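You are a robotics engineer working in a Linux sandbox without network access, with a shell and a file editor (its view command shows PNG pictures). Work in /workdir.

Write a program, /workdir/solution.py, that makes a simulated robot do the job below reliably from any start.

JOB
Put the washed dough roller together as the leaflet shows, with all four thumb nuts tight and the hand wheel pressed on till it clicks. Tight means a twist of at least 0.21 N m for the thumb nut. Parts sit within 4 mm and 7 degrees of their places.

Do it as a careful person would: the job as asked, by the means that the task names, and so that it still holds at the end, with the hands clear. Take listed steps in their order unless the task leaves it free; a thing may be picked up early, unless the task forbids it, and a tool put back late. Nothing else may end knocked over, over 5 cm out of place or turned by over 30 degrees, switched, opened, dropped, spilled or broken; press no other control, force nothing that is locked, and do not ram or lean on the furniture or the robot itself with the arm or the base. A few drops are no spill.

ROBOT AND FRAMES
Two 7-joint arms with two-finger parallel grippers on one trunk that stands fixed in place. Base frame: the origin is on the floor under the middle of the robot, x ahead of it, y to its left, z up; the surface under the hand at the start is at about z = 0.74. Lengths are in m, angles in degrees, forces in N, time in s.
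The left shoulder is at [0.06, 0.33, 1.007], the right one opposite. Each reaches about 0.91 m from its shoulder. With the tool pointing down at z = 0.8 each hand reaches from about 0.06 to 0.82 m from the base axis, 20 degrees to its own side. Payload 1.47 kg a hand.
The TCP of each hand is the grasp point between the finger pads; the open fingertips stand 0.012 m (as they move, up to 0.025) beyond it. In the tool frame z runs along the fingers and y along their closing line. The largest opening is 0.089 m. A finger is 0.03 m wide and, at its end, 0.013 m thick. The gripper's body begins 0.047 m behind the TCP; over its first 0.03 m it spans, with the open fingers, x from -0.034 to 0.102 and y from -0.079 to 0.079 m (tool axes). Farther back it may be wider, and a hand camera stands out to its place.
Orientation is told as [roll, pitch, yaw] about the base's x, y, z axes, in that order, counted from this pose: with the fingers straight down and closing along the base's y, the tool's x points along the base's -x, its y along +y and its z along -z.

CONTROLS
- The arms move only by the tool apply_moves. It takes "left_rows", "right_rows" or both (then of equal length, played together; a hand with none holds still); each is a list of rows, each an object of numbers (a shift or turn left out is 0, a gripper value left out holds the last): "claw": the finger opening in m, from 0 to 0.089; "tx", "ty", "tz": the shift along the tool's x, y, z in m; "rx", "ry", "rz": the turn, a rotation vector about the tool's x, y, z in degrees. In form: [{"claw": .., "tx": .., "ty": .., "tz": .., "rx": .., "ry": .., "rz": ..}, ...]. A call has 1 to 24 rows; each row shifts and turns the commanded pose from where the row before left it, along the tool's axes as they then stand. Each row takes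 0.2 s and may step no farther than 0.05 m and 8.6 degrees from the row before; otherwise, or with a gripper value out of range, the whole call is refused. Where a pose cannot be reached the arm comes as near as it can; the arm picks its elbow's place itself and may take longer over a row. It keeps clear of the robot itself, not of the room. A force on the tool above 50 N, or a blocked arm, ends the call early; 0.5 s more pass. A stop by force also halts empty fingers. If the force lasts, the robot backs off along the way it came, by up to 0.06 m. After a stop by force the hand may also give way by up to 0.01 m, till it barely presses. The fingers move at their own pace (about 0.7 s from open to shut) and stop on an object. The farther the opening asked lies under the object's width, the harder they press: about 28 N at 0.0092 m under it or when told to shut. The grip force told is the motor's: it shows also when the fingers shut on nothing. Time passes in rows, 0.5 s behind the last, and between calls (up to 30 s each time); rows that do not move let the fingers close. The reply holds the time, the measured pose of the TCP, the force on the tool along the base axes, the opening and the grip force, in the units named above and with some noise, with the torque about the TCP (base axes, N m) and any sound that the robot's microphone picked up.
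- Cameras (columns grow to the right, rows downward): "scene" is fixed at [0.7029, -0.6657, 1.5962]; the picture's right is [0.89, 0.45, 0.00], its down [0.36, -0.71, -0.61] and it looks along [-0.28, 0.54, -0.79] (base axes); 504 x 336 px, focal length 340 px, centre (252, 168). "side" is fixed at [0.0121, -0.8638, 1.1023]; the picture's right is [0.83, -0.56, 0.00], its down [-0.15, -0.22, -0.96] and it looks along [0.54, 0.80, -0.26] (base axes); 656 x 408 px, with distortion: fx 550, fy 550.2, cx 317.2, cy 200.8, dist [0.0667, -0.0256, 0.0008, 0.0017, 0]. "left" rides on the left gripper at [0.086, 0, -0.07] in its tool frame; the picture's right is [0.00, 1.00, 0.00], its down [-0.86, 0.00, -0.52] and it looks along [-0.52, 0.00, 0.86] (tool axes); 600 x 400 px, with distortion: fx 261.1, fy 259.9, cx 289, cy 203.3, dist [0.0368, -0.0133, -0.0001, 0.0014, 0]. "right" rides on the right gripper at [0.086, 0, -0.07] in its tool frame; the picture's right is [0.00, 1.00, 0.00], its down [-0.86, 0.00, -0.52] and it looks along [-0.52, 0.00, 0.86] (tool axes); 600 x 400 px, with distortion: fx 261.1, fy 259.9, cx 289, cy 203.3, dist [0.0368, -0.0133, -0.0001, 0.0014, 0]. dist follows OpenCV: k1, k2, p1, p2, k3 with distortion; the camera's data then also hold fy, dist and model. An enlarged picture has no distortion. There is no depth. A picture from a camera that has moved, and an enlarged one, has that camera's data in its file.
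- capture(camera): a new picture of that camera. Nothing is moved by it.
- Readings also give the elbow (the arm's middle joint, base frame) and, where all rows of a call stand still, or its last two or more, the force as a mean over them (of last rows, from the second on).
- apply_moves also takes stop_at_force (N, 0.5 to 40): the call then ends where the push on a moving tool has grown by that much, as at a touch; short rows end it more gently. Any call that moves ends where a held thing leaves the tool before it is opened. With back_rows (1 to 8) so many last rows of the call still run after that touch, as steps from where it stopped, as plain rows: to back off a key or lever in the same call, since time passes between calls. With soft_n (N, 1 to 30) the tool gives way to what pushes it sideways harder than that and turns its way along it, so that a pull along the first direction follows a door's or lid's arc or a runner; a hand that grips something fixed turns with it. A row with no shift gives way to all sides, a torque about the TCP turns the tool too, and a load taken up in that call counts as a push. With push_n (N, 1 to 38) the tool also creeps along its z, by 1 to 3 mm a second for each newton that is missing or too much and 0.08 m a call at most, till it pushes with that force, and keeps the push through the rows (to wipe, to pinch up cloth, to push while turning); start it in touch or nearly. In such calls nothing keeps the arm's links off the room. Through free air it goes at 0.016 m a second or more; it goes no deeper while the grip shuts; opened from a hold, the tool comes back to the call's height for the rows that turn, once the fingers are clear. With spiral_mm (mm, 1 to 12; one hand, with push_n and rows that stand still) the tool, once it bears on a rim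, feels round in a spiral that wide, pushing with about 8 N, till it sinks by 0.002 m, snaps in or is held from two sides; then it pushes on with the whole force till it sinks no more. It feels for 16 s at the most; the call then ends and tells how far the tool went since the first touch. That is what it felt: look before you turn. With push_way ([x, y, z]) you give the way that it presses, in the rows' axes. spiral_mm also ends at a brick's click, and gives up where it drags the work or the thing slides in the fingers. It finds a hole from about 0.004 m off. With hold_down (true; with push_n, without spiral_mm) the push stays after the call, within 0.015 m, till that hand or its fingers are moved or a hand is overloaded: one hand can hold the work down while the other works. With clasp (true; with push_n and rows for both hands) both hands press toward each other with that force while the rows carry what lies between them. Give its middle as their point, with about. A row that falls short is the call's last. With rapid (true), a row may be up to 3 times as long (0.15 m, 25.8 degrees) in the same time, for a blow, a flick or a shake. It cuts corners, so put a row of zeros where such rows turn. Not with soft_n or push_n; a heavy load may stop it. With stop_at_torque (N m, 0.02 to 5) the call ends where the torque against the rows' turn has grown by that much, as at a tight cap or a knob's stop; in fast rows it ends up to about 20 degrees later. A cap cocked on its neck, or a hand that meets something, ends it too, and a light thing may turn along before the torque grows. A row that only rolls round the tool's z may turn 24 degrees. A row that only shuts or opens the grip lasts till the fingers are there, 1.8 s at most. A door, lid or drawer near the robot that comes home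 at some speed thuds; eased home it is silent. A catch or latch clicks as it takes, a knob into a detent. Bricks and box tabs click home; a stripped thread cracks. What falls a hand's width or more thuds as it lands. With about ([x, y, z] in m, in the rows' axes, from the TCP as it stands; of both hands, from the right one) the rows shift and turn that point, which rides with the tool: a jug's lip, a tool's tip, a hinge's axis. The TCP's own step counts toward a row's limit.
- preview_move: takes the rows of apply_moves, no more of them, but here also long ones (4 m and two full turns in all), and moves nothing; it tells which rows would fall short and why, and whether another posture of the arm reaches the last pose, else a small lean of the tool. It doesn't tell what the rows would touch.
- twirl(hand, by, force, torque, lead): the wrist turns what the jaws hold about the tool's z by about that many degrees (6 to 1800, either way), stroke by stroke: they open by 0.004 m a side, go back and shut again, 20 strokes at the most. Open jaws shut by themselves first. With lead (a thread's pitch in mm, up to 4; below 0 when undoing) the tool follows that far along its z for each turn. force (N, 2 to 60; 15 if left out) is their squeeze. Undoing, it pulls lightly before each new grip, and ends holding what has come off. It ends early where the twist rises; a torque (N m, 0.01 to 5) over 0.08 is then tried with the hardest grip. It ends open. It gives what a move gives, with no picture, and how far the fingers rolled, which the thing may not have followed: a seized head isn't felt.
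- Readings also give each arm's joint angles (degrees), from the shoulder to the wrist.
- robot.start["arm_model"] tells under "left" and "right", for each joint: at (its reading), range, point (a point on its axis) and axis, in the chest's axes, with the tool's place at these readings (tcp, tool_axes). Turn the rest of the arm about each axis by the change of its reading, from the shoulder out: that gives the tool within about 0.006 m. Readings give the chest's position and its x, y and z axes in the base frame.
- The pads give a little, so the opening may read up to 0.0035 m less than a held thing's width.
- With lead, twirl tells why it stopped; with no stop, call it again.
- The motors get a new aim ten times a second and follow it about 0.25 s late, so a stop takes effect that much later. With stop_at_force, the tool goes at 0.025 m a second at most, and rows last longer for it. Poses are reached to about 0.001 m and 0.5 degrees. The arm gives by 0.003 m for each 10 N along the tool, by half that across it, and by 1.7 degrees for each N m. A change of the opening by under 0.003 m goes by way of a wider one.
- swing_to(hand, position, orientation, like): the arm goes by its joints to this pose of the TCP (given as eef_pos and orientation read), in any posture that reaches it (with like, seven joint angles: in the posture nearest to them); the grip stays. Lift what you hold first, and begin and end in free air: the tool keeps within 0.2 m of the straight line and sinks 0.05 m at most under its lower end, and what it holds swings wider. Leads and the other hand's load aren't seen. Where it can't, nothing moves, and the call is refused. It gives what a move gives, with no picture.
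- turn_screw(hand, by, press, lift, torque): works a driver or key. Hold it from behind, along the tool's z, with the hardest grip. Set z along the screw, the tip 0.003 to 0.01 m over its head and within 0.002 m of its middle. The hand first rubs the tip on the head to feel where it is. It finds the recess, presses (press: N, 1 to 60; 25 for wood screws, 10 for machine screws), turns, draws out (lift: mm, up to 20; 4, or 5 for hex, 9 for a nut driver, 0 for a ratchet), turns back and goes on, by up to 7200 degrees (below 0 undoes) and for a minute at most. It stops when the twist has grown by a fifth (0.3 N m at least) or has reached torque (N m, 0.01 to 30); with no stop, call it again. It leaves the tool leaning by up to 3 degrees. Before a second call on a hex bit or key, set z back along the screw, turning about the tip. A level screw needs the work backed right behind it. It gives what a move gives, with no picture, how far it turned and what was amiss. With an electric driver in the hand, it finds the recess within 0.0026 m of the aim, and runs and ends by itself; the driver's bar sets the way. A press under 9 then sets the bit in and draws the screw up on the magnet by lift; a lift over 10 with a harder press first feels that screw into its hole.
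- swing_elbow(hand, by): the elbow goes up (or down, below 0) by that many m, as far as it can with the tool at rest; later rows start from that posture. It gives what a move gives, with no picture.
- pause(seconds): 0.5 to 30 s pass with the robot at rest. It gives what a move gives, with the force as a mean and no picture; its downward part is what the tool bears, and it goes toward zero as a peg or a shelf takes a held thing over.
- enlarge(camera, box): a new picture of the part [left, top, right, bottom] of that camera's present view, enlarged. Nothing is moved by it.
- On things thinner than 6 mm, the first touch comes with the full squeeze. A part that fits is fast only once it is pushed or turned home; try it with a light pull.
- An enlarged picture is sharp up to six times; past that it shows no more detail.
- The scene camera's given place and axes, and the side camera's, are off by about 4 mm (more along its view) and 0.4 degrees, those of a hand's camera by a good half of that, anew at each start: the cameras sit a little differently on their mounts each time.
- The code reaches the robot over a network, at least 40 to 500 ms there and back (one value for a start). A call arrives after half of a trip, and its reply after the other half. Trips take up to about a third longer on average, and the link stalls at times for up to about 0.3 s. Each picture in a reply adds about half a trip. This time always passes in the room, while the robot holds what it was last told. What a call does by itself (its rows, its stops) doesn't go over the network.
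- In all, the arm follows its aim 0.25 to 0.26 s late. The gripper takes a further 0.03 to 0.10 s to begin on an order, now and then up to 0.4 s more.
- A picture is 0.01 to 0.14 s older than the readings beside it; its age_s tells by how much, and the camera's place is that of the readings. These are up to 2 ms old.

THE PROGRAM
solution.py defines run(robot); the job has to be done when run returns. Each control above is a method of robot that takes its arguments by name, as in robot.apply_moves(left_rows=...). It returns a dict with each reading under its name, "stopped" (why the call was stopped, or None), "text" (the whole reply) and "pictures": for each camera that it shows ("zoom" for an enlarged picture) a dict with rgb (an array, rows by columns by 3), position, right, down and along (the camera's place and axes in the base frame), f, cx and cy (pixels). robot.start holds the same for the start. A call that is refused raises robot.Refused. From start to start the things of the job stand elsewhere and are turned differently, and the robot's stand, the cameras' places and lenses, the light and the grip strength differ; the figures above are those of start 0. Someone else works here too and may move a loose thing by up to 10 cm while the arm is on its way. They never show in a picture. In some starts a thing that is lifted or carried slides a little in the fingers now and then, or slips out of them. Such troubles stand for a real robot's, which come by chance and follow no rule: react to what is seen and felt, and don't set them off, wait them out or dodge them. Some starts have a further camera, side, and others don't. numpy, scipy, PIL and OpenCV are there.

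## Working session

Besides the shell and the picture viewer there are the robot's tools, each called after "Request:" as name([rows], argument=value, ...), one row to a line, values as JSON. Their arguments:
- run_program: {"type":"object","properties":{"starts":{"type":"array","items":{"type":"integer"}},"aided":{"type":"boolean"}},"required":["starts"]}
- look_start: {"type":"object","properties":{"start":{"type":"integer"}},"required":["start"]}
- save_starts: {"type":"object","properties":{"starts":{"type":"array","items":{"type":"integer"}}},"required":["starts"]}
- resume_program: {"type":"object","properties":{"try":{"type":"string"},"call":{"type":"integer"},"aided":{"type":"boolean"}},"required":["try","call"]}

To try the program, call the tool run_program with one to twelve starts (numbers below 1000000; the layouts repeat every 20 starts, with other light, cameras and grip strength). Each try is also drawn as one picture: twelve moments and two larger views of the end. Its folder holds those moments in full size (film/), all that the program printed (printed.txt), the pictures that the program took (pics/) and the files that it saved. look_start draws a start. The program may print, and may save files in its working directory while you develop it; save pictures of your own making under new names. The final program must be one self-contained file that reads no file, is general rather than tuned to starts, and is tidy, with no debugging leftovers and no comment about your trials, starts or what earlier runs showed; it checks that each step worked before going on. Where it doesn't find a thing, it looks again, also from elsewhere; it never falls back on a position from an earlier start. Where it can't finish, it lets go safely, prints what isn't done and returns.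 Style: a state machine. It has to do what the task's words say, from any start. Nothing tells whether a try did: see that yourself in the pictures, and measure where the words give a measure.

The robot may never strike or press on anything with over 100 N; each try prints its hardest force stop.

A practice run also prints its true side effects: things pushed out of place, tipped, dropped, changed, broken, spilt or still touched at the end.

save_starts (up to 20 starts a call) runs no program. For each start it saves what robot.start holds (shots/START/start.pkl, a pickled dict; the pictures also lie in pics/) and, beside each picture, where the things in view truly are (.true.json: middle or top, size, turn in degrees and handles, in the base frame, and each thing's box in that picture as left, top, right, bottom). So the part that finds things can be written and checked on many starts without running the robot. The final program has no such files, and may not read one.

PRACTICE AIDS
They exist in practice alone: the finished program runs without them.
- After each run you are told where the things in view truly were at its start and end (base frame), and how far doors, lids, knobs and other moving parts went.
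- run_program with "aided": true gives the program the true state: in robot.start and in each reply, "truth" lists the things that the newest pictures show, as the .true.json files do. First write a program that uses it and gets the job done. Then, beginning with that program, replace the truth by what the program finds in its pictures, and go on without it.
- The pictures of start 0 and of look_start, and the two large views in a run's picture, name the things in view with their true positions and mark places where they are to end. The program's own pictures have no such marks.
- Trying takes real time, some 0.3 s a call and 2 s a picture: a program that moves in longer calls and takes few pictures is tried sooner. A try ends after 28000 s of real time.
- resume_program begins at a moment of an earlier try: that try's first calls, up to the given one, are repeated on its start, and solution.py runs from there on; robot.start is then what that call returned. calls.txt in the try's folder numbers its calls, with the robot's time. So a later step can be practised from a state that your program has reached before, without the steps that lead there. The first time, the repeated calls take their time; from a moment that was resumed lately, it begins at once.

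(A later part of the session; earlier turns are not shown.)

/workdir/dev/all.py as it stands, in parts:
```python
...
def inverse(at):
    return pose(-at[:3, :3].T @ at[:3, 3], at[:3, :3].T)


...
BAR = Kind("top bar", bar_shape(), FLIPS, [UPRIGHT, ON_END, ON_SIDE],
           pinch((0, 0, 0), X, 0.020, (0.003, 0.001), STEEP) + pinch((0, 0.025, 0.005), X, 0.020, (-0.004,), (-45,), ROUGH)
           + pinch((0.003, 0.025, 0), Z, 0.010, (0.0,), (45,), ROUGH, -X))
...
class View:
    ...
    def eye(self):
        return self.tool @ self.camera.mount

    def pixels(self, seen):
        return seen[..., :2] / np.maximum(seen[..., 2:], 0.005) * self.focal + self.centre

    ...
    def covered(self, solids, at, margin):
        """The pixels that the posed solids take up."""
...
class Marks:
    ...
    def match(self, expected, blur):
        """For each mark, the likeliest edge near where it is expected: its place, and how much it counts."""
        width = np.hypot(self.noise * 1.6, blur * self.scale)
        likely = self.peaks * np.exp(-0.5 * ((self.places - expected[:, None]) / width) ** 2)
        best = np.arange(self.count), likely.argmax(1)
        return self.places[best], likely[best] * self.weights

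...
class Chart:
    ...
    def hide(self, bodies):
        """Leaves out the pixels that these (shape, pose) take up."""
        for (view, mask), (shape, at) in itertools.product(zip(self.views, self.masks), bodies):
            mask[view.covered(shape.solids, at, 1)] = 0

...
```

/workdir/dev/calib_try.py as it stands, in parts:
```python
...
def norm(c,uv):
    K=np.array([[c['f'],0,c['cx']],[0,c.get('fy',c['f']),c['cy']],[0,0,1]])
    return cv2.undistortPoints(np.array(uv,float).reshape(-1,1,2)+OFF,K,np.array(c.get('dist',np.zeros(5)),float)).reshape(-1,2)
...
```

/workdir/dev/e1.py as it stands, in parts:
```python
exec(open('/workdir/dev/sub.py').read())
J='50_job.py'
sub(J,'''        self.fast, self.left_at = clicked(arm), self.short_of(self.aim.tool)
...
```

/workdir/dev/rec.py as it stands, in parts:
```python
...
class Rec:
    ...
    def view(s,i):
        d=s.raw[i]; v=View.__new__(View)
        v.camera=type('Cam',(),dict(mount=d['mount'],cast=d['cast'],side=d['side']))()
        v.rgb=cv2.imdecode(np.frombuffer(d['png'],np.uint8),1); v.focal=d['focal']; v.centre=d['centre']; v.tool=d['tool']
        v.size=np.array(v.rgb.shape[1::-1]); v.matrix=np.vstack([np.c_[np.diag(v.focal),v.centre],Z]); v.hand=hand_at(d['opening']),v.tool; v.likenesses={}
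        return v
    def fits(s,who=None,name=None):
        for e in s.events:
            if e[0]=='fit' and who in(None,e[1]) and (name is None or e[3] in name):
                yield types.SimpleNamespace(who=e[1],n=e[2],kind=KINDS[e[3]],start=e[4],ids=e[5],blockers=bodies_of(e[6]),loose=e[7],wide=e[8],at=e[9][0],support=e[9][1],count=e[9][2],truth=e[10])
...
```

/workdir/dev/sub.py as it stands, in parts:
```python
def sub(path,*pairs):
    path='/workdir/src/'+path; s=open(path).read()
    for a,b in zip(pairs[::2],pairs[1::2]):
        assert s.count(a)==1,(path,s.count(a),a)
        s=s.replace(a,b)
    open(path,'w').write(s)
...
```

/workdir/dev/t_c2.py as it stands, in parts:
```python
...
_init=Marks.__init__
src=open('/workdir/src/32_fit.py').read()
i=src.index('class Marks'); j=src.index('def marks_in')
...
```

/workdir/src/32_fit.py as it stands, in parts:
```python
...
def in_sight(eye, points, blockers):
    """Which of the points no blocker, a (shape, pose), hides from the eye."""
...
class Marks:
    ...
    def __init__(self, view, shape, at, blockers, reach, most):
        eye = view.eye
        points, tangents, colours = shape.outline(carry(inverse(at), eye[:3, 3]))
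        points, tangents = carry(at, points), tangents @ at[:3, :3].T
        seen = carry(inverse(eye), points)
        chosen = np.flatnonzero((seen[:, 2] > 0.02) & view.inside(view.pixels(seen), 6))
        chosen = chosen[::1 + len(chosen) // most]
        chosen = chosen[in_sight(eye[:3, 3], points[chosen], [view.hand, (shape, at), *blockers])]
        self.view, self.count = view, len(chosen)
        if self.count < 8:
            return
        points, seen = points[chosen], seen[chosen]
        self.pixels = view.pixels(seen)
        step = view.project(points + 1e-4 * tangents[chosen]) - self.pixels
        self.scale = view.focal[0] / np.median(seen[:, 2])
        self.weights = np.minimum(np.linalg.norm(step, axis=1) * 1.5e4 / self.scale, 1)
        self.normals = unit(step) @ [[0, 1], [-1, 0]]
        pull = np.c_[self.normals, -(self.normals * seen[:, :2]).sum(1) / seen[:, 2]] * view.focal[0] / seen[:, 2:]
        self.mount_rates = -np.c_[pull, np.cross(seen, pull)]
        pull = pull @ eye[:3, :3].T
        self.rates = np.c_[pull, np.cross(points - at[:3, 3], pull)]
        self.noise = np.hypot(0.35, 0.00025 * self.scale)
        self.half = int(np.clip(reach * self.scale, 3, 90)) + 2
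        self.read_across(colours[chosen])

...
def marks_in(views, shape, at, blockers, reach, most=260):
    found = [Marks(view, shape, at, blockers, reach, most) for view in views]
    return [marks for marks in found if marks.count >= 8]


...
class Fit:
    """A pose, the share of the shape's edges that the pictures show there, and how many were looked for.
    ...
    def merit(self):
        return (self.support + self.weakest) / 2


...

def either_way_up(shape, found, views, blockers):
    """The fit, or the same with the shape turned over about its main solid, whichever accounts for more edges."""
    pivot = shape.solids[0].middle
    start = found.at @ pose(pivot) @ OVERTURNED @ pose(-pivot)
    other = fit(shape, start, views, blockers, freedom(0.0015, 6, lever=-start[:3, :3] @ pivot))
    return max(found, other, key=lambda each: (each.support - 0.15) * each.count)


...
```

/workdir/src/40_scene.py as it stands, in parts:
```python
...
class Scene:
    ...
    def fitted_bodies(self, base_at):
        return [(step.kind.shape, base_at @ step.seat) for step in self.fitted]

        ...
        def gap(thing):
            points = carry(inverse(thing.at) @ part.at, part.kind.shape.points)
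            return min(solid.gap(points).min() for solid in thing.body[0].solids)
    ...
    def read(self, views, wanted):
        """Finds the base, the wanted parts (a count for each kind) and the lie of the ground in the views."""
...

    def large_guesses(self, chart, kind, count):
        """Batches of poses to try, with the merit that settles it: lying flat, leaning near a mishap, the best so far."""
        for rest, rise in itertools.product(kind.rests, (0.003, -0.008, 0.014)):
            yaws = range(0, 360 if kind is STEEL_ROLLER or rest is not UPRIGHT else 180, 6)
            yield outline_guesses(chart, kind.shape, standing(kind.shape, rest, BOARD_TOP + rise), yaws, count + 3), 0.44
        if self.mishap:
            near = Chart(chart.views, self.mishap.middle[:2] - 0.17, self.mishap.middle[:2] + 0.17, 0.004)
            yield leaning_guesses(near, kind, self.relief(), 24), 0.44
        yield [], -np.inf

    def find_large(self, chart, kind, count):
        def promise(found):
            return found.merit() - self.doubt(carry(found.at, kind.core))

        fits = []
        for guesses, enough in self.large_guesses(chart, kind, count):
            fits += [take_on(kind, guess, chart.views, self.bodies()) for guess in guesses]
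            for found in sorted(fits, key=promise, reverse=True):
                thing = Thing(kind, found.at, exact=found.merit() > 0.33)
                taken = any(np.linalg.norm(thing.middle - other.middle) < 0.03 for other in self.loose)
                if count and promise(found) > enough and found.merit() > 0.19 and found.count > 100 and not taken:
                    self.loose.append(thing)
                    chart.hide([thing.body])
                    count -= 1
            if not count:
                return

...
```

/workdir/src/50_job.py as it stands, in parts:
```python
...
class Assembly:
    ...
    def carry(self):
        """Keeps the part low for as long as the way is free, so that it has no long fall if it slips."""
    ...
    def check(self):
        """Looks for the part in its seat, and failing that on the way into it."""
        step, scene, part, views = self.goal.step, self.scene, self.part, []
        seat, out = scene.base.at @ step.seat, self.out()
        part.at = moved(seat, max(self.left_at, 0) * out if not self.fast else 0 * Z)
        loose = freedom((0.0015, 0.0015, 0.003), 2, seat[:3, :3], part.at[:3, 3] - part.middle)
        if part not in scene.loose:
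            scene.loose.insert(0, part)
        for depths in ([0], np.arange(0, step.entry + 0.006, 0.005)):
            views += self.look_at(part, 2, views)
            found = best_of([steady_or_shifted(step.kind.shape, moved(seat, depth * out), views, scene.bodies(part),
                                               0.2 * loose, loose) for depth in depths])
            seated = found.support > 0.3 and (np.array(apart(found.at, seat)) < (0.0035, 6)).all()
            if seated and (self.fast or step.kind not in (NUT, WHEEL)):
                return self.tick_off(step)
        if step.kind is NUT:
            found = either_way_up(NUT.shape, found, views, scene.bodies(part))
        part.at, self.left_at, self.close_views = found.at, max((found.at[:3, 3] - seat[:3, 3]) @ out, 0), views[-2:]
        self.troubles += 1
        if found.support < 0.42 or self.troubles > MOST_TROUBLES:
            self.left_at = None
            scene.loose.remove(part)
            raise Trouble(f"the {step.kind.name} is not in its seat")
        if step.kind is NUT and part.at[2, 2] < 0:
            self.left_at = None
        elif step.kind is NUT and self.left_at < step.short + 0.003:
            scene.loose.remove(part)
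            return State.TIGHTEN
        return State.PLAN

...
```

```bash
cd /workdir && cat > dev/t_c3.py <<'E'
import re,numpy as np,collections
np.set_printoptions(suppress=True,precision=2,linewidth=170)
d=collections.defaultdict(list)
for f in ('dev/c2a.txt','dev/c2b.txt'):
    for l in open(f):
        m=re.match(r'(\S+) (\d+) (\w+) (.*?) \[(.*)\]',l)
        if m: d[m[4],m[3]].append((np.array(m[5].split(),float),m[1],m[2]))
print('support weakest minview through sought count inplace')
for k in sorted(d):
    a=np.array([x[0] for x in d[k]])
    print(k,len(a))
    if k[1]=='CHECKED':
        print('   med',np.median(a,0))
        for x in sorted(d[k],key=lambda x:x[0][2])[:5]: print('     ',*x)
        x=max(d[k],key=lambda x:x[0][3]); print('    thr',*x)
    else:
        print('   med',np.median(a,0))
        for x in sorted(d[k],key=lambda x:-x[0][0])[:3]: print('     ',*x)
E
python3 dev/t_c3.py
```

```text
support weakest minview through sought count inplace
('feed table', 'CHECKED') 38
   med [  0.72   0.66   0.69   0.15 161.55 438.5    1.  ]
      [  0.07   0.04   0.01   0.67 336.43 632.     1.  ] 027_start201 247
      [  0.07   0.04   0.02   0.59 333.54 719.     1.  ] 029_start235 478
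      [  0.06   0.04   0.03   0.56 263.11 651.     1.  ] 029_start229 327
      [  0.08   0.05   0.04   0.39 295.02 874.     1.  ] 029_start230 487
      [  0.1    0.04   0.05   0.64 102.82 462.     1.  ] 029_start229 323
    thr [  0.1    0.07   0.09   0.67 160.32 350.     1.  ] 027_start201 243
('feed table', 'EMPTY') 35
   med [  0.06   0.03   0.04   0.57  94.52 321.     1.  ]
      [  0.11   0.06   0.04   0.35 125.21 363.     1.  ] 027_start207 87
      [  0.09   0.06   0.08   0.59  64.29 359.     1.  ] 027_start200 85
      [  0.09   0.03   0.04   0.64  77.56 377.     1.  ] 027_start203 166
('gap block', 'CHECKED') 30
   med [  0.66   0.61   0.63   0.15  45.52 215.5    1.  ]
      [  0.07   0.04   0.04   0.59  74.04 385.     1.  ] 029_start228 208
      [  0.07   0.06   0.05   0.57  38.99 206.     1.  ] 029_start228 204
      [  0.62   0.56   0.54   0.11  55.36 217.     1.  ] 029_start235 257
      [  0.58   0.48   0.55   0.29  45.14 222.     1.  ] 029_start231 214
      [  0.62   0.58   0.58   0.15  50.46 218.     1.  ] 029_start229 274
    thr [  0.07   0.04   0.04   0.59  74.04 385.     1.  ] 029_start228 208
('gap block', 'EMPTY') 63
   med [  0.03   0.02   0.02   0.31  13.91 207.     1.  ]
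      [  0.09   0.05   0.04   0.5   13.91 239.     0.  ] 027_start201 109
      [  0.09   0.09   0.09   0.28  18.27 169.     0.  ] 027_start207 66
      [  0.09   0.06   0.07   0.51   8.63 189.     1.  ] 027_start202 66
('hand wheel', 'CHECKED') 10
   med [  0.58   0.54   0.54   0.08  74.92 354.5    1.  ]
      [  0.45   0.3    0.42   0.1   61.56 348.     1.  ] 029_start231 953
      [  0.52   0.36   0.43   0.17  93.14 360.     1.  ] 029_start228 1074
      [  0.47   0.39   0.44   0.06  85.09 366.     1.  ] 029_start229 1009
      [  0.55   0.53   0.53   0.1  110.67 362.     1.  ] 027_start203 551
      [  0.61   0.44   0.53   0.08  59.41 323.     1.  ] 027_start206 523
    thr [  0.52   0.36   0.43   0.17  93.14 360.     1.  ] 029_start228 1074
('hand wheel', 'EMPTY') 36
   med [  0.07   0.01   0.01   0.33  53.42 289.     1.  ]
      [  0.17   0.01   0.01   0.25  18.24 185.     0.  ] 029_start234 840
      [  0.15   0.02   0.05   0.4   62.76 268.     0.  ] 029_start228 778
      [  0.15   0.02   0.01   0.32  43.15 172.     1.  ] 027_start200 487
('side frame', 'CHECKED') 40
   med [  0.71   0.65   0.68   0.03  62.47 320.5    1.  ]
      [  0.06   0.04   0.03   0.61  69.69 687.     1.  ] 027_start204 73
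      [  0.11   0.06   0.04   0.61  79.94 577.     1.  ] 029_start230 50
      [  0.07   0.06   0.04   0.7  111.   682.     1.  ] 029_start228 46
      [  0.07   0.05   0.04   0.39  26.98 346.     1.  ] 027_start204 69
      [  0.09   0.07   0.05   0.64  96.69 652.     1.  ] 029_start229 47
    thr [  0.07   0.06   0.04   0.7  111.   682.     1.  ] 029_start228 46
('side frame', 'EMPTY') 4
   med [  0.05   0.03   0.04   0.64  60.76 401.     1.  ]
      [  0.12   0.1    0.06   0.61  65.19 396.     0.  ] 027_start207 41
      [  0.06   0.03   0.04   0.62  80.6  406.     1.  ] 027_start204 48
      [  0.04   0.03   0.03   0.72  56.33 323.     1.  ] 029_start228 42
('steel roller', 'CHECKED') 14
   med [  0.65   0.47   0.62   0.07  47.   319.5    1.  ]
      [  0.6    0.43   0.55   0.06  47.   310.     1.  ] 029_start235 178
      [  0.59   0.49   0.56   0.08  50.   323.     1.  ] 027_start206 90
      [  0.61   0.42   0.58   0.06  44.   324.     1.  ] 027_start201 158
      [  0.64   0.35   0.59   0.07  48.   318.     1.  ] 029_start231 146
      [  0.62   0.44   0.6    0.04  47.   321.     1.  ] 029_start234 137
    thr [  0.66   0.52   0.65   0.12  38.65 339.     1.  ] 027_start202 86
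('steel roller', 'EMPTY') 32
   med [  0.08   0.05   0.05   0.45  18.87 347.5    1.  ]
      [  0.13   0.1    0.13   0.56  12.   281.     1.  ] 029_start230 201
      [  0.13   0.09   0.12   0.45  55.   299.     1.  ] 029_start228 156
      [  0.12   0.07   0.11   0.4   43.17 296.     1.  ] 027_start205 69
('thumb nut', 'CHECKED') 74
   med [  0.63   0.58   0.57   0.15 113.71 164.     1.  ]
      [  0.12   0.1    0.05   0.43 212.35 333.     1.  ] 029_start231 558
      [  0.14   0.06   0.05   0.54 107.36 163.     1.  ] 029_start235 947
      [  0.11   0.07   0.06   0.69 233.92 333.     1.  ] 029_start234 677
      [  0.14   0.09   0.07   0.48 111.85 164.     1.  ] 029_start231 554
      [  0.15   0.1    0.07   0.64 196.36 334.     1.  ] 029_start228 782
    thr [  0.11   0.07   0.06   0.69 233.92 333.     1.  ] 029_start234 677
('thumb nut', 'EMPTY') 80
   med [  0.16   0.09   0.1    0.56  97.36 154.5    1.  ]
      [  0.22   0.11   0.18   0.63  98.5  167.     0.  ] 027_start205 298
      [  0.21   0.18   0.19   0.63 120.67 144.     0.  ] 029_start235 778
      [  0.2    0.16   0.14   0.49 112.13 141.     1.  ] 029_start228 655
('top bar', 'CHECKED') 28
   med [  0.77   0.68   0.74   0.15 117.11 354.     1.  ]
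      [  0.45   0.23   0.24   0.61 127.29 339.     1.  ] 029_start230 829
      [  0.45   0.23   0.28   0.58 129.73 354.     1.  ] 029_start231 505
      [  0.67   0.42   0.45   0.54  71.   336.     0.  ] 029_start229 589
      [  0.72   0.61   0.68   0.17  94.06 354.     1.  ] 027_start202 337
      [  0.71   0.63   0.69   0.17 114.95 352.     1.  ] 027_start205 298
    thr [  0.45   0.23   0.24   0.61 127.29 339.     1.  ] 029_start230 829
('top bar', 'EMPTY') 50
   med [  0.44   0.25   0.29   0.54  77.12 327.     1.  ]
      [  0.8    0.67   0.79   0.42  34.36 277.     0.  ] 029_start229 572
      [  0.75   0.72   0.67   0.57  57.2  285.     0.  ] 029_start234 446
      [  0.69   0.63   0.78   0.59  46.   311.     0.  ] 027_start200 251
('top block', 'CHECKED') 32
   med [  0.64   0.53   0.61   0.21  59.23 233.     1.  ]
      [  0.08   0.03   0.02   0.4   86.73 461.     1.  ] 029_start230 636
      [  0.06   0.04   0.02   0.4   98.28 452.     1.  ] 029_start235 592
      [  0.08   0.04   0.04   0.44  54.67 234.     1.  ] 029_start235 588
      [  0.09   0.03   0.05   0.41  40.76 232.     1.  ] 029_start230 632
      [  0.53   0.41   0.44   0.27  61.71 222.     1.  ] 029_start230 809
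    thr [  0.08   0.04   0.04   0.44  54.67 234.     1.  ] 029_start235 588
('top block', 'EMPTY') 57
   med [  0.04   0.02   0.03   0.48  51.92 228.     1.  ]
      [  0.09   0.06   0.04   0.47  93.78 197.     0.  ] 029_start229 306
      [  0.09   0.08   0.08   0.33  20.92 239.     1.  ] 027_start200 202
      [  0.09   0.05   0.05   0.33  20.2  239.     1.  ] 029_start234 398
('wooden roller', 'CHECKED') 14
   med [  0.59   0.49   0.57   0.06 259.22 307.     1.  ]
      [  0.44   0.36   0.38   0.04 302.24 327.     1.  ] 027_start202 258
      [  0.54   0.35   0.43   0.07 259.51 263.     1.  ] 027_start204 432
      [  0.45   0.28   0.44   0.05 258.92 316.     1.  ] 029_start229 426
      [  0.53   0.38   0.49   0.06 320.09 306.     1.  ] 027_start207 236
      [  0.59   0.49   0.52   0.05 246.86 307.     1.  ] 029_start228 445
    thr [  0.62   0.51   0.6    0.11 287.21 307.     1.  ] 027_start200 202
('wooden roller', 'EMPTY') 39
   med [  0.13   0.07   0.08   0.49 316.18 187.     1.  ]
      [  0.23   0.13   0.17   0.5  234.37 187.     1.  ] 029_start230 361
      [  0.21   0.12   0.19   0.43 211.56 177.     1.  ] 029_start230 297
      [  0.2    0.1    0.17   0.6  227.76 178.     1.  ] 027_start200 110
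```

```bash
cd /workdir && cat dev/sub.py | head -20; cat > /tmp/e.py <<'E'
exec(open('/workdir/dev/sub.py').read())
sub('32_fit.py', """        points, seen = points[chosen], seen[chosen]
        self.pixels = view.pixels(seen)
""", """        points, seen = points[chosen], seen[chosen]
        self.points, self.pixels = points, view.pixels(seen)
""")
sub('32_fit.py', """def either_way_up(""", '''def seen_through(shape, at, views, bodies):
    """The share that the views show of those edges of the bodies which the posed shape ought to hide."""
    met, sought = 0.0, 5.0
    for body in bodies:
        for marks in marks_in(views, *body, [other for other in bodies if other is not body], 0.003):
            inner = ndimage.minimum_filter(marks.view.covered(shape.solids, at, 0), 9)
            hidden = inner[tuple(marks.pixels.round().astype(int).T[::-1])]
            hidden &= ~in_sight(marks.view.eye[:3, 3], marks.points, [(shape, at)])
            met += marks.match(np.zeros(marks.count), 0.0004)[1] @ hidden
            sought += marks.weights @ hidden
    return met / sought


def either_way_up(''')
sub('50_job.py', """            seated = found.support > 0.3""", """            if step.kind is BAR and seen_through(BAR.shape, found.at, views, scene.fitted_bodies(scene.base.at)) > 0.3:
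                found = Fit(seat)  # the top of a bare frame has the same outline
            seated = found.support > 0.3""")
sub('40_scene.py', """                taken = any(np.linalg.norm(thing.middle - other.middle) < 0.03 for other in self.loose)
                if count and promise(found) > enough and found.merit() > 0.19 and found.count > 100 and not taken:
""", """                if count and promise(found) > enough and found.merit() > 0.19 and found.count > 100 and not self.clashes(thing):
""")
sub('40_scene.py', """    def large_guesses(""", '''    def clashes(self, thing):
        """Whether the thing would lie where another is known to be."""
        points = carry(thing.at, [solid.middle for solid in thing.kind.shape.solids])
        return (any(np.linalg.norm(thing.middle - other.middle) < 0.03 for other in self.loose)
                or any(solid.gap(carry(inverse(at), points)).min() < -0.001
                       for shape, at in self.fitted_bodies(self.base.at) for solid in shape.solids))

    def large_guesses(''')
E
python3 /tmp/e.py
cat > dev/t_c4.py <<'E'
exec(open('/workdir/dev/rec.py').read())
for run in sys.argv[1:]:
    r=Rec(run); last={}
    for f in r.fits('check',['top bar']): last[tuple(f.ids)]=f
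    for f in last.values():
        t=time.time(); near=[b for b in f.blockers[1:] if np.linalg.norm(b[1][:2,3]-f.blockers[0][1][:2,3])<.1]
        print(run,f.n,round(f.support,2),round(seen_through(BAR.shape,f.at,[r.view(i) for i in f.ids],near),2),round(time.time()-t,1))
E
python3 dev/t_c4.py $(cd runs; ls -d 029* 027* 022* 2>/dev/null) 2>&1 | awk '{printf "%s %s %s %s | ", substr($1,10),$3,$4,$5} END{print ""}'
```

```text
def sub(path,*pairs):
    path='/workdir/src/'+path; s=open(path).read()
    for a,b in zip(pairs[::2],pairs[1::2]):
        assert s.count(a)==1,(path,s.count(a),a)
        s=s.replace(a,b)
    open(path,'w').write(s)
def between(path,a,b,new):
    path='/workdir/src/'+path; s=open(path).read()
    i=s.index(a); j=s.index(b,i+1) if b else len(s)
    open(path,'w').write(s[:i]+new+s[j:])
32 0.71 0.18 0.2 | 32 0.68 0.17 0.2 | 33 0.78 0.17 0.1 | 33 0.8 0.1 0.1 | 34 0.81 0.1 0.1 | 34 0.81 0.12 0.2 | 35 0.81 0.15 0.2 | 35 0.79 0.17 0.1 | 36 0.71 0.09 0.1 | 36 0.81 0.12 0.1 | 48 0.76 0.16 0.1 | 48 0.83 0.14 0.2 | 200 0.79 0.16 0.1 | 200 0.78 0.06 0.1 | 201 0.75 0.15 0.1 | 201 0.78 0.18 0.1 | 202 0.73 0.19 0.1 | 202 0.73 0.14 0.1 | 203 0.8 0.19 0.1 | 203 0.8 0.07 0.1 | 204 0.77 0.17 0.1 | 204 0.78 0.17 0.1 | 205 0.72 0.18 0.1 | 205 0.76 0.18 0.1 | 206 0.77 0.13 0.1 | 206 0.79 0.12 0.1 | 207 0.77 0.15 0.1 | 207 0.76 0.15 0.1 | 228 0.77 0.17 0.1 | 228 0.84 0.12 0.1 | 229 0.54 0.54 0.1 | 229 0.78 0.16 0.1 | 230 0.43 0.58 0.1 | 230 0.75 0.06 0.1 | 231 0.49 0.57 0.1 | 231 0.8 0.16 0.1 | 234 0.78 0.11 0.1 | 234 0.83 0.13 0.1 | 235 0.82 0.17 0.1 | 235 0.86 0.15 0.2 | 
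```

```bash
cd /workdir && cat dev/lg.sh; sed -n '1142,$p' runs/029_start235/log.txt | grep -v "^ *[0-9.]* *[0-9]* #[0-9]*      [lr] " | cut -c1-230 | head -90
```

```text
#!/bin/bash
# lg.sh run from to : log lines between call numbers
awk -v a=$2 -v b=$3 '{n=substr($3,2)+0; if(n>=a&&n<=b) print}' /workdir/runs/$1/log.txt | sed -e 's/^ *\([0-9]*\)\.[0-9] *[0-9]* //' -e 's/  */ /g' -e "s/{'stop_at_force': \([0-9.]*\)}/sf\1/" -e "s/{'stop_at_torque': \([0-9.]*\)}/st\1/" -e 's/\[ /[/g' -e "s/0r {'hand'.*'like[^}]*}/swing/" -e 's/ T\[[^]]*\]//' -e 's/ e\[[^]]*\]//' -e 's/stopped in row.*was asked.*/STOP/' -e 's/; the commanded.*//' -e 's/ o\[\([^]]*\)\]/ o(\1)/' -e 's/ yaw [-0-9.]* tilt.*//' | sed -e "s/hardest press.*stops so far: [0-9]*//" | cut -c1-${W:-200}
 1968.5  2735 #940 TROUBLE carry Dropped('the thumb nut has left the fingers')
 1968.5  2735 #940 RECOVER thumb nut
 1972.1  2738 #942 CHECK thumb nut
 1982.4  2752 #947   fit check thumb nut v[254, 255] sup 0.13 n 163 d[ 0.3 -0.4 -0.9] r[ 0.1  0.  -0. ] 
 1982.4  2753 #947   fit check thumb nut v[254, 255] sup 0.17 n 159 d[-0.1  0.1 -5.4] r[0.5 0.9 0. ] 
 1988.9  2762 #951   fit check thumb nut v[254, 255, 256, 257] sup 0.09 n 334 d[ 0.4 -0.3 -0.5] r[ 0.1  0.1 -0. ] 
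 1988.9  2762 #951   fit check thumb nut v[254, 255, 256, 257] sup 0.15 n 318 d[-0.1  0.2 -6.2] r[ 1.9 -0.4  0. ] 
 1988.9  2762 #951   fit check thumb nut v[254, 255, 256, 257] sup 0.11 n 332 d[ 0.1 -0.9 -1.2] r[ 0.3 -0.  -0. ] 
 1988.9  2762 #951   fit check thumb nut v[254, 255, 256, 257] sup 0.12 n 328 d[ 0.2 -1.  -1.6] r[ 1.5 -0.1  0. ] 
 1988.9  2762 #951   fit check thumb nut v[254, 255, 256, 257] sup 0.08 n 334 d[ 0.1 -0.6  0.2] r[ 0.2  0.1 -0. ] 
 1988.9  2762 #951   fit check thumb nut v[254, 255, 256, 257] sup 0.11 n 335 d[ 0.2 -2.2  1.5] r[-1.8  2.1 -0. ] 
 1988.9  2762 #951   fit check thumb nut v[254, 255, 256, 257] sup 0.09 n 333 d[-0.3 -0.2 -0.1] r[-0.  -0.2 -0. ] 
 1988.9  2762 #951   fit check thumb nut v[254, 255, 256, 257] sup 0.11 n 329 d[ 0.3 -1.8 -2.7] r[ 1.7  2.6 -0.1] 
 1988.9  2762 #951   fit check thumb nut v[254, 255, 256, 257] sup 0.08 n 334 d[ 0.   0.  -1.4] r[ 0.  0. -0.] 
 1988.9  2762 #951   fit check thumb nut v[254, 255, 256, 257] sup 0.10 n 335 d[-0.2 -2.2 -4.8] r[-0.9  2.5 -0. ] 
 1988.9  2762 #951   fit either_way_up thumb nut v[254, 255, 256, 257] sup 0.11 n 401 d[-0.1  1.2 -2.6] r[3.1 6.2 0.2] 
 1988.9  2762 #951 TROUBLE check Trouble('the thumb nut is not in its seat')
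 1988.9  2762 #951 RECOVER thumb nut
 1991.3  2764 #952 SURVEY thumb nut
 2030.2  2815 #972   fit find_base base v9 sup 0.36 n 544 d[ 1.3 -1.7  0. ] r[0.  0.  0.4] 
 2030.2  2817 #972   scene [('base', [384, 181, 746]), ('hand wheel', [512, -199, 775]), ('thumb nut', [290, -333, 747]), ('thumb nut', [349, 77, 747]), ('thumb nut', [678, -27, 817])] front 0.2505
 2030.2  2817 #972 CHOOSE thumb nut
 2038.9  2830 #976   fit either_way_up thumb nut v[267, 268] sup 0.56 n 165 d[ 0.1 -0.3  0.4] r[-2.8  2.2 -5.4] 
 2038.9  2830 #976   orient thumb nut v[267, 268] sup 0.57/0.53 n 203 d[-5.7  3.6  7.2] z[ 6.8  0.8 -7.3]  0.6s
 2038.9  2830 #976 PLAN thumb nut
 2038.9  2847 #976   plan right cost 0.0 grip p[ 0.   0.  28.2] z[ 0.  0. -1.] w0.03 open 0.048 pick 0.0 goal [ 85.  36. 147.] 17.9s
 2038.9  2847 #976 CLEAR thumb nut
 2038.9  2847 #976 TROUBLE clear Trouble('there is no way to bring the thumb nut to its seat')
 2038.9  2847 #976 RECOVER thumb nut
 2060.4  2864 #977 SURVEY thumb nut
 2100.4  2915 #998   fit find_base base v10 sup 0.44 n 495 d[-0.7  1.9 -0. ] r[ 0.   0.  -0.2] 
 2100.4  2917 #998   scene [('base', [383, 183, 746]), ('hand wheel', [514, -199, 775]), ('thumb nut', [290, -333, 747]), ('thumb nut', [347, 73, 747]), ('thumb nut', [358, -311, 747])] front 0.2505
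 2100.4  2917 #998 CHOOSE thumb nut
 2107.1  2925 #1002   fit either_way_up thumb nut v[279, 280] sup 0.60 n 152 d[-0.5 -0.4  1.6] r[3.  6.4 6.2] 
 2107.1  2925 #1002   orient thumb nut v[279, 280] sup 0.60/0.51 n 152 d[-5.1 10.3  3. ] z[-5.5  3.9  7.4]  0.4s
 2107.1  2925 #1002 PLAN thumb nut
 2107.1  2940 #1002   plan right cost 0.0 grip p[ 0.   0.  28.2] z[ 0.  0. -1.] w0.03 open 0.048 pick 0.0 goal [ 85.  36. 147.] 14.8s
 2107.1  2940 #1002 CLEAR thumb nut
 2107.1  2940 #1002 TROUBLE clear Trouble('there is no way to bring the thumb nut to its seat')
 2107.1  2940 #1002 RECOVER thumb nut
 2125.4  2958 #1003 SURVEY thumb nut
 2154.0  3002 #1018   fit find_base base v7 sup 0.32 n 327 d[-0.7 -0.2 -0. ] r[ 0.   0.  -0.1] 
 2154.0  3004 #1018   scene [('base', [382, 183, 746]), ('hand wheel', [512, -197, 775]), ('thumb nut', [296, -329, 747]), ('thumb nut', [353, 77, 747]), ('thumb nut', [649, -365, 747])] front 0.2505
 2154.0  3004 #1018 CHOOSE thumb nut
 2161.4  3015 #1022   fit either_way_up thumb nut v[288, 289] sup 0.39 n 164 d[0.2 0.4 2. ] r[ 1.1 -4.2  0.2] 
 2161.4  3015 #1022   orient thumb nut v[288, 289] sup 0.41/0.26 n 200 d[-7.5  3.1  1.8] z[-5.6 -3.8 -7.4]  0.4s
 2161.4  3015 #1022 TROUBLE choose Trouble('the thumb nut is not where it was seen')
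 2161.4  3015 #1022 RECOVER thumb nut
 2164.9  3019 #1023 SURVEY thumb nut
 2203.8  3071 #1043   fit find_base base v9 sup 0.37 n 537 d[ 1.5 -1.5  0. ] r[0.  0.  0.3] 
 2203.8  3073 #1043   scene [('base', [384, 181, 746]), ('hand wheel', [512, -199, 775]), ('thumb nut', [290, -333, 747]), ('thumb nut', [386, 43, 916]), ('thumb nut', [358, -311, 747])] front 0.2505
 2203.8  3073 #1043 CHOOSE thumb nut
 2212.1  3084 #1047   fit either_way_up thumb nut v[299, 300] sup 0.07 n 179 d[ 0.  -0.3 -0. ] r[-1.3  0.2  0.7] 
 2212.1  3084 #1047   orient thumb nut v[299, 300] sup 0.14/0.01 n 184 d[ 3.3 -6.2 -5. ] z[ 1.3  9.5 -2.8]  0.4s
 2212.1  3084 #1047 TROUBLE choose Trouble('the thumb nut is not where it was seen')
 2212.1  3084 #1047 RECOVER thumb nut
 2214.6  3086 #1048 FINISH thumb nut
```

```bash
cd /workdir && cat dev/t_o.py; python3 dev/t_o.py 029_start235 976 267 268 279 280 288 289
```

```text
"""t_o.py RUN callnumber : re-run orient on a recorded look"""
exec(open('/workdir/dev/rec.py').read())
r=Rec(sys.argv[1]); o=[o for o in r.orients() if o.n==int(sys.argv[2])][0]
vs=[r.view(i) for i in o.ids]
ims=[crop(v,o.kind.shape,o.at,o.blockers,marks=m,size=330) for m in (0,1) for v in vs]
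for i in sys.argv[3:]:
    f=[f for f in r.fits() if int(i) in f.ids and f.kind is o.kind][0]; ims+=[crop(r.view(int(i)),o.kind.shape,f.at,[],marks=m,size=330,pad=.5) for m in (0,1)]
sheet(ims,4)
```

View /workdir/dev/v.png

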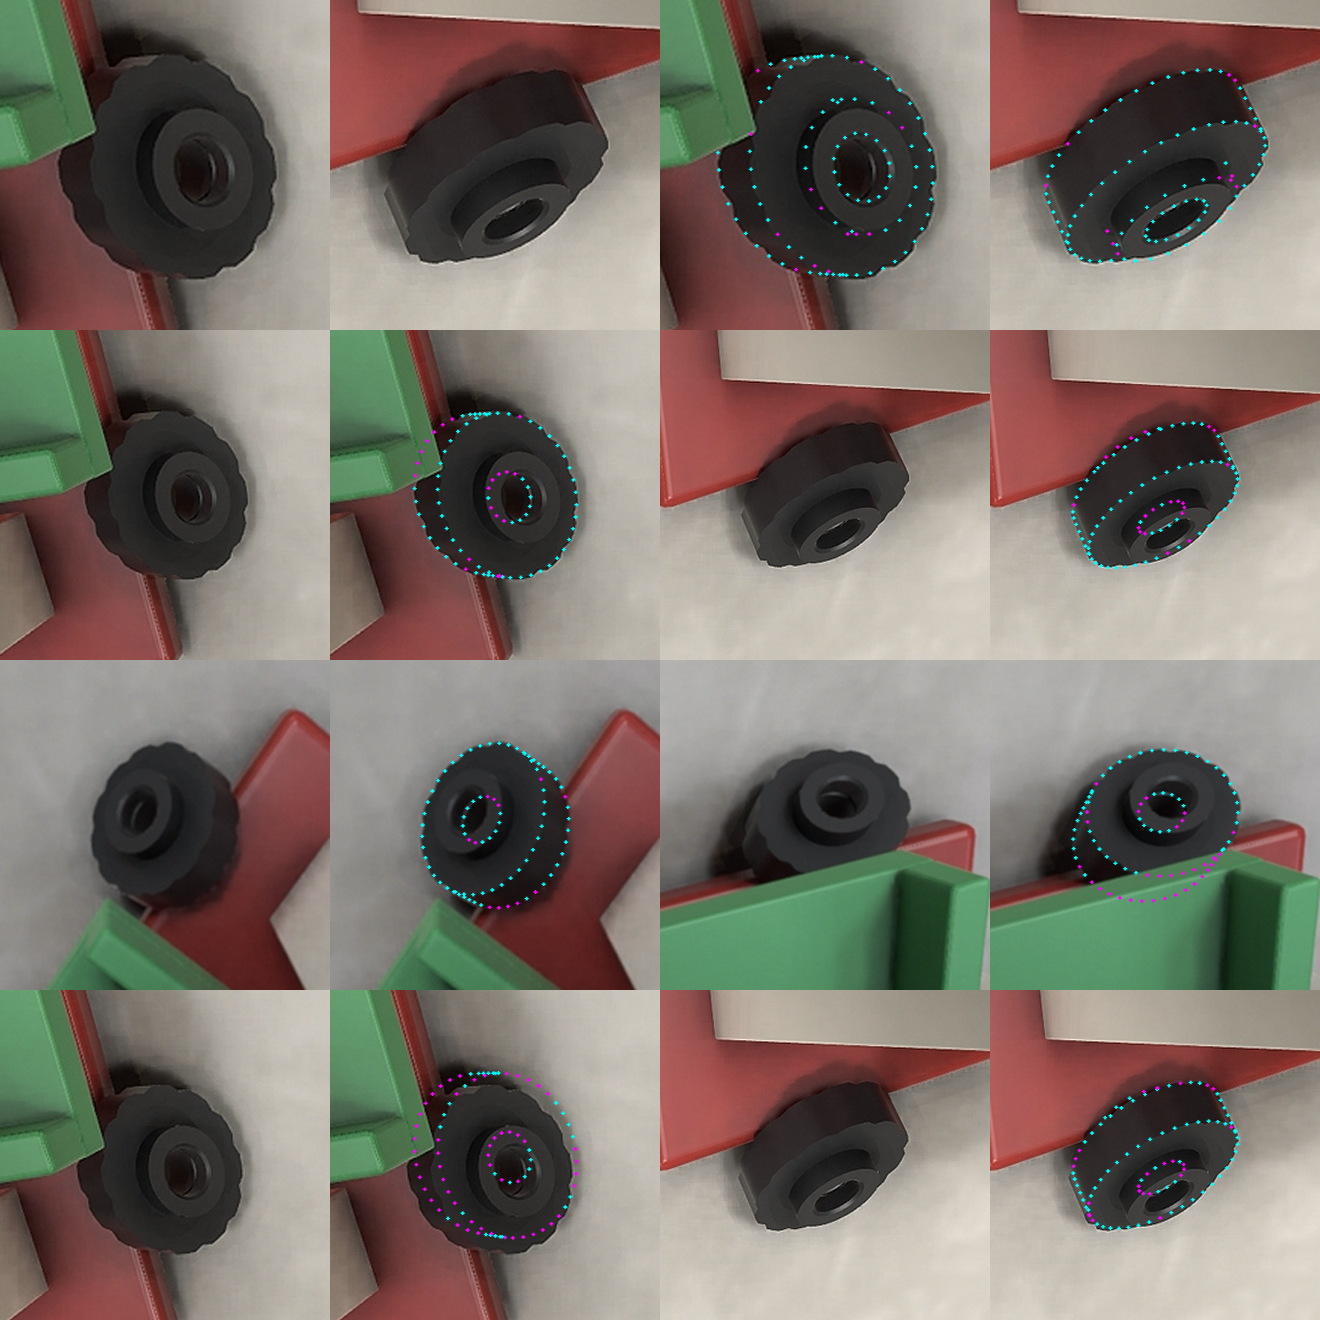

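```bash
cd /workdir && sed -n '1255,$p' runs/029_start230/log.txt | grep -v "^ *[0-9.]* *[0-9]* #[0-9]*      [lr] " | grep -v "fit check" | cut -c1-250 | head -60; grep -n "TROUBLE\|  plan " runs/029_start230/log.txt | cut -c1-200 | head -50
```

```text
 1761.5  2456 #1009 TROUBLE carry Dropped('the thumb nut has left the fingers')
 1761.5  2456 #1009 RECOVER thumb nut
 1764.8  2460 #1010 SURVEY thumb nut
 1800.9  2516 #1033   fit find_base base v10 sup 0.46 n 559 d[-0.   0.6 -0. ] r[0. 0. 0.] 
 1800.9  2518 #1033   scene [('base', [576, -10, 746]), ('hand wheel', [659, -80, 766]), ('thumb nut', [436, -182, 747]), ('thumb nut', [473, -390, 756]), ('thumb nut', [634, -172, 916])] front 0.4005
 1800.9  2518 #1033 CHOOSE thumb nut
 1808.4  2528 #1038   fit either_way_up thumb nut v[285, 286] sup 0.45 n 208 d[ 0.   0.1 -0.1] r[-1.9  1.3 -0.6] 
 1808.4  2528 #1038   orient thumb nut v[285, 286] sup 0.64/0.59 n 164 d[-4.7 -2.9  0.4] z[-0.3  0.1 10. ]  0.2s
 1808.4  2528 #1038 PLAN thumb nut
 1808.4  2529 #1039   plan right cost 0.0 grip p[ 0.   0.  28.2] z[ 0.  0. -1.] w0.03 open 0.048 pick 0.0 goal [ 85. -36. 147.] 0.1s
 1808.4  2529 #1039 PICK thumb nut
 1811.7  2533 #1042   fit pick thumb nut v[287, 285, 286] sup 0.62 n 249 d[-0.1  0.3 -0.4] r[ 0.3 -0.1 -1.1] 
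 1811.7  2533 #1042   fit pick thumb nut v[287] sup 0.71 n 84 d[0.1 0.4 0.1] r[-0.  -0.5 -0.1] 
 1819.2  2543 #1046 CARRY thumb nut
 1823.6  2552 #1049   fit measure thumb nut v[288] sup 0.67 n 77 d[-0.1  0.2 -0. ] r[ 0.4 -0.7 -0. ] 
 1823.6  2552 #1049   fit measure thumb nut v[288] sup 0.68 n 77 d[-0.2  0.2 -0.1] r[ 0.7 -0.9 -0. ] 
 1823.6  2553 #1049   fit measure base v[288] sup 0.64 n 45 d[ 0.2 -0.5  0. ] r[ 0.   0.  -0.1] 
 1823.6  2553 #1049   fit measure base v[288] sup 0.69 n 45 d[ 0.3 -0.7 -0. ] r[ 0.   0.  -0.3] 
 1823.6  2553 #1049 INSERT thumb nut
 1830.7  2570 #1053   fit measure thumb nut v[289] sup 0.67 n 77 d[-0.1  0.1 -0.1] r[ 0.1 -0.1  0. ] 
 1830.7  2570 #1053   fit measure thumb nut v[289] sup 0.67 n 76 d[-0.3 -0.1 -0.3] r[ 0.1  0.1 -0. ] 
 1830.7  2570 #1053   fit measure base v[289] sup 0.51 n 33 d[ 0.1  0.  -0. ] r[ 0.  0. -0.] 
 1830.7  2570 #1053   fit measure base v[289] sup 0.59 n 34 d[ 0.4 -0.  -0. ] r[ 0.   0.  -0.5] 
 1834.8  2579 #1055 TIGHTEN thumb nut
 1906.2  2768 #1075 RELEASE thumb nut
 1908.2  2771 #1076 CHECK thumb nut
 1911.8  2778 #1080 CHOOSE thumb nut
 1915.5  2785 #1084   fit either_way_up thumb nut v[292, 293] sup 0.09 n 143 d[ 0.1 -0.3 -0.6] r[ 0.6 -0.2 -0.1] 
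 1915.5  2785 #1084   orient thumb nut v[292, 293] sup 0.16/0.04 n 167 d[ 3.5 -3.4 -7.5] z[-1.1  9.9 -0.8]  0.4s
 1915.5  2785 #1084 TROUBLE choose Trouble('the thumb nut is not where it was seen')
 1915.5  2785 #1084 RECOVER thumb nut
 1917.9  2787 #1085 SURVEY thumb nut
 1949.4  2835 #1107   fit find_base base v10 sup 0.50 n 349 d[-0.  -0.5 -0. ] r[ 0.  0. -0.] 
 1949.4  2836 #1107   scene [('base', [576, -10, 746]), ('hand wheel', [663, -348, 775]), ('thumb nut', [673, -64, 747]), ('thumb nut', [473, -390, 756])] front 0.4005
 1949.4  2836 #1107 CHOOSE thumb nut
 1955.9  2845 #1111   fit either_way_up thumb nut v[304, 305] sup 0.37 n 216 d[0.1 0.3 0.4] r[-5.2  1.5  0.1] 
 1955.9  2845 #1111   orient thumb nut v[304, 305] sup 0.57/0.55 n 168 d[-5.5 -3.9 -2.5] z[-0. -0. 10.]  0.3s
 1955.9  2845 #1111 PLAN thumb nut
 1955.9  2849 #1111   plan right cost 0.0 grip p[ 0.   0.  28.2] z[ 0.  0. -1.] w0.03 open 0.048 pick 0.0 goal [ 85. -36. 147.] 3.8s
 1955.9  2849 #1111 CLEAR thumb nut
 1955.9  2849 #1111 TROUBLE clear Trouble('there is no way to bring the thumb nut to its seat')
 1955.9  2849 #1111 RECOVER thumb nut
 1962.3  2854 #1112 SURVEY thumb nut
 1994.6  2902 #1133   fit find_base base v10 sup 0.48 n 452 d[ 0.2 -0.1 -0. ] r[0.  0.  0.1] 
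 1994.6  2904 #1133   scene [('base', [576, -10, 746]), ('hand wheel', [659, -348, 775]), ('thumb nut', [473, -390, 756]), ('thumb nut', [471, -504, 798])] front 0.4005
 1994.6  2904 #1133 CHOOSE thumb nut
 2001.0  2912 #1137   fit either_way_up thumb nut v[316, 317] sup 0.42 n 211 d[ 0.   0.1 -0.3] r[-1.2  1.3  3.2] 
 2001.0  2912 #1137   orient thumb nut v[316, 317] sup 0.62/0.58 n 165 d[-0.9 -4.2  0.7] z[-0.1 -0.1 10. ]  0.3s
 2001.0  2912 #1137 PLAN thumb nut
 2001.0  2912 #1138   plan right cost 0.0 grip p[ 0.   0.  28.2] z[ 0.  0. -1.] w0.03 open 0.048 pick 0.0 goal [ 85.  36. 147.] 0.1s
 2001.0  2912 #1138 PICK thumb nut
 2004.0  2916 #1141   fit pick thumb nut v[318, 316, 317] sup 0.63 n 248 d[-0.   0.4 -0.5] r[ 1.1 -0.1 -1. ] 
 2004.0  2916 #1141   fit pick thumb nut v[318] sup 0.74 n 84 d[0.  0.2 0.1] r[-0.5 -0.3 -0. ] 
 2011.9  2924 #1145 CARRY thumb nut
 2016.7  2932 #1149   fit measure thumb nut v[319] sup 0.65 n 84 d[-0.5  0.1 -0.3] r[ 0.1 -0.3 -0. ] 
 2016.7  2932 #1149   fit measure thumb nut v[319] sup 0.68 n 84 d[-1.8 -0.5 -1.7] r[-0.6  0.5  0. ] 
 2016.7  2933 #1149   fit measure base v[319] sup 0.53 n 37 d[-0.2 -0.2 -0. ] r[ 0.  0. -0.] 
 2016.7  2933 #1149   fit measure base v[319] sup 0.52 n 37 d[-0.3 -0.2 -0. ] r[ 0.   0.  -0.1] 
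 2016.7  2933 #1149 INSERT thumb nut
 2021.4  2941 #1151 TIGHTEN thumb nut
24:   57.3   104 #27   plan right cost 0.8 grip p[  0.  25. 110.] z[ 0.  0. -1.] w0.02 open 0.038 pick 0.0 goal [85.  0. 14.] 0.2s
41:   74.9   128 #39 TROUBLE carry Dropped('the side frame has left the fingers')
115:   87.3   145 #50 TROUBLE check Trouble('the side frame is not in its seat')
144:  164.1   253 #83   plan right cost 27.3 grip p[26.4 28.5 53.3] z[-1.   0.   0.3] w0.039 open 0.045 pick 1.2 goal ('RELAY', array([ 491.7, -266.7,  759. ])) 3.3s
171:  201.5   299 #107   plan right cost 14.8 grip p[19.9 28.5 96.5] z[-0.9  0.  -0.5] w0.039 open 0.045 pick 1.6 goal ('RELAY', array([455.,  15., 740.])) 0.3s
177:  205.7   305 #110 TROUBLE pick Trouble('the side frame is no longer there')
209:  285.5   431 #147   plan right cost 15.5 grip p[28.7 28.5 59.2] z[-0.9  0.  -0.5] w0.039 open 0.045 pick 2.4 goal ('RELAY', array([455.,  10., 740.])) 4.3s
238:  336.6   484 #172   plan left cost 0.8 grip p[  0.  25. 110.] z[ 0.  0. -1.] w0.02 open 0.038 pick 0.0 goal [-85.   0.  14.] 0.1s
280:  386.9   556 #203   plan right cost 0.8 grip p[  0.  25. 110.] z[ 0.  0. -1.] w0.02 open 0.038 pick 0.0 goal [85.  0. 14.] 0.1s
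317:  431.9   613 #229   plan left cost 2.1 grip p[ 9.4  0.  14.7] z[ 0.2  0.  -1. ] w0.04 open 0.058 pick 0.3 goal [ 0.  0. 54.] 1.9s
356:  479.9   683 #258   plan left cost 7.4 grip p[ 0.   7.1 19.5] z[ 0.  -0.3 -0.9] w0.028 open 0.046 pick 0.5 goal ('RELAY', array([630., 370., 765.])) 3.1s
378:  509.9   719 #276   plan left cost 2.9 grip p[ 0.   0.  23.8] z[ 0.  0. -1.] w0.028 open 0.046 pick 0.0 goal [-85.   0.  78.] 0.2s
415:  553.1   775 #303   plan right cost 15.2 grip p[-21.8   0.    0. ] z[1. 0. 0.] w0.028 open 0.046 pick 0.0 goal ('RELAY', array([ 525. , -270. ,  762.6])) 3.2s
437:  580.5   805 #321   plan right cost 10.7 grip p[-18.9   0.   10.9] z[ 0.9  0.  -0.5] w0.028 open 0.046 pick 0.8 goal ('RELAY', array([455.,   5., 756.])) 2.9s
461:  616.1   845 #341   plan right cost 3.1 grip p[ 0.   0.  23.8] z[ 0.  0. -1.] w0.028 open 0.046 pick 0.2 goal [85.  0. 78.] 0.3s
494:  653.1   887 #363   plan left cost 1.7 grip p[63.  22.4 37.4] z[ 0.  -0.2 -1. ] w0.006 open 0.024 pick 0.2 goal [  0.  -54.   64.5] 0.3s
505:  665.2   899 #370 TROUBLE carry Trouble('the feed table cannot be brought home in this grip')
507:  665.2   899 #370 TROUBLE set_down Trouble('the feed table cannot be brought home in this grip')
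534:  728.4   979 #402   plan left cost 1.7 grip p[63.  22.4 37.4] z[ 0.  -0.2 -1. ] w0.006 open 0.024 pick 0.2 goal [  0.  -54.   64.5] 0.1s
545:  739.9   990 #409 TROUBLE carry Trouble('the feed table cannot be brought home in this grip')
547:  739.9   990 #409 TROUBLE set_down Trouble('the feed table cannot be brought home in this grip')
573:  798.4  1058 #440   plan left cost 1.7 grip p[63.  22.4 37.4] z[ 0.  -0.2 -1. ] w0.006 open 0.024 pick 0.3 goal [  0.  -54.   64.5] 0.1s
608:  835.3  1105 #464   plan left cost 2.2 grip p[ 63.  -19.   37.7] z[ 0.  0. -1.] w0.006 open 0.024 pick 0.1 goal [ 0.  54.  64.5] 0.4s
626:  857.4  1126 #477 TROUBLE carry Dropped('the feed table has left the fingers')
645:  867.3  1138 #487 TROUBLE check Trouble('the feed table is not in its seat')
669:  926.4  1230 #516   plan left cost 26.8 grip p[ 15.4   0.  -12.3] z[0.5 0.  0.9] w0.058 open 0.076 pick 1.3 goal ('RELAY', array([ 531., -286.,  815.])) 4.0s
697:  975.5  1284 #540   plan right cost 14.3 grip p[66.   0.  27.8] z[-0.7  0.  -0.7] w0.058 open 0.076 pick 1.1 goal ('RELAY', array([ 505., -235.,  749.])) 0.8s
727: 1014.4  1337 #567   plan right cost 1.8 grip p[63.  19.  37.7] z[ 0.  0. -1.] w0.006 open 0.024 pick 0.0 goal [ 0.  54.  64.5] 0.2s
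761: 1053.3  1387 #590   plan left cost 0.2 grip p[0.  0.  9.9] z[ 0.  0. -1.] w0.04 open 0.058 pick 0.1 goal [  0.    0.  101.5] 0.2s
797: 1097.7  1441 #616   plan right cost 1.5 grip p[ 0.   0.  26.8] z[ 0.  0. -1.] w0.028 open 0.046 pick 0.0 goal [ 85.    0.  122.6] 0.2s
812: 1114.9  1461 #626 TROUBLE carry Dropped('the top block has left the fingers')
837: 1125.2  1476 #636 TROUBLE check Trouble('the top block is not in its seat')
862: 1190.7  1563 #666   plan right cost 13.3 grip p[-26.2  -0.7  22.3] z[ 0.7  0.  -0.7] w0.028 open 0.046 pick 1.1 goal ('RELAY', array([ 525., -245.,  762.])) 8.5s
884: 1220.0  1602 #684 TROUBLE choose Trouble('the top block is not where it was seen')
908: 1263.2  1653 #713   plan right cost 1.6 grip p[ 0.   0.  26.8] z[ 0.  0. -1.] w0.028 open 0.046 pick 0.1 goal [ 85.    0.  122.6] 0.1s
943: 1296.8  1699 #739 TROUBLE choose Trouble('the top block is not where it was seen')
970: 1353.2  1794 #772   plan right cost 6.2 grip p[ 0.   0.  21.8] z[ 0.  0. -1.] w0.028 open 0.046 pick 0.2 goal ('RELAY', array([ 525., -245.,  762.])) 2.2s
993: 1381.9  1835 #791   plan right cost 2.2 grip p[ 0.   0.  26.8] z[ 0.  0. -1.] w0.028 open 0.046 pick 0.2 goal [-85.    0.  122.6] 0.1s
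1024: 1416.0  1885 #811   plan left cost 0.5 grip p[ 0.  0. 22.] z[ 0.  0. -1.] w0.02 open 0.038 pick 0.5 goal [-85.   0. 142.] 0.1s
1041: 1435.1  1914 #823 TROUBLE carry Dropped('the top bar has left the fingers')
1052: 1440.6  1924 #830   plan left cost 1.2 grip p[ 0.  0. 22.] z[ 0.  0. -1.] w0.02 open 0.038 pick 0.5 goal [ 85.   0. 142.] 0.1s
1090: 1477.6  1988 #857   plan left cost 2.4 grip p[ 3.7  0.  30.9] z[-0.2  0.  -1. ] w0.03 open 0.048 pick 0.9 goal [-85. -36. 147.] 0.6s
1105: 1497.3  2012 #867 TROUBLE carry Dropped('the thumb nut has left the fingers')
1129: 1540.1  2078 #895 TROUBLE choose Trouble('the thumb nut is not where it was seen')
1152: 1584.1  2148 #921   plan left cost 2.4 grip p[ 3.7  0.  30.9] z[-0.2  0.  -1. ] w0.03 open 0.048 pick 0.9 goal [-85. -36. 147.] 4.1s
1154: 1584.1  2148 #921 TROUBLE clear Trouble('there is no way to bring the thumb nut to its seat')
1181: 1637.6  2227 #952   plan left cost 1.9 grip p[ 3.7  0.  30.9] z[-0.2  0.  -1. ] w0.03 open 0.048 pick 0.4 goal [-85. -36. 147.] 0.4s
1240: 1745.5  2435 #999   plan right cost 2.1 grip p[ 3.7  0.  30.9] z[-0.2  0.  -1. ] w0.03 open 0.048 pick 0.6 goal [ 85. -36. 147.] 0.4s
1255: 1761.5  2456 #1009 TROUBLE carry Dropped('the thumb nut has left the fingers')
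1281: 1808.4  2529 #1039   plan right cost 0.0 grip p[ 0.   0.  28.2] z[ 0.  0. -1.] w0.03 open 0.048 pick 0.0 goal [ 85. -36. 147.] 0.1s
```

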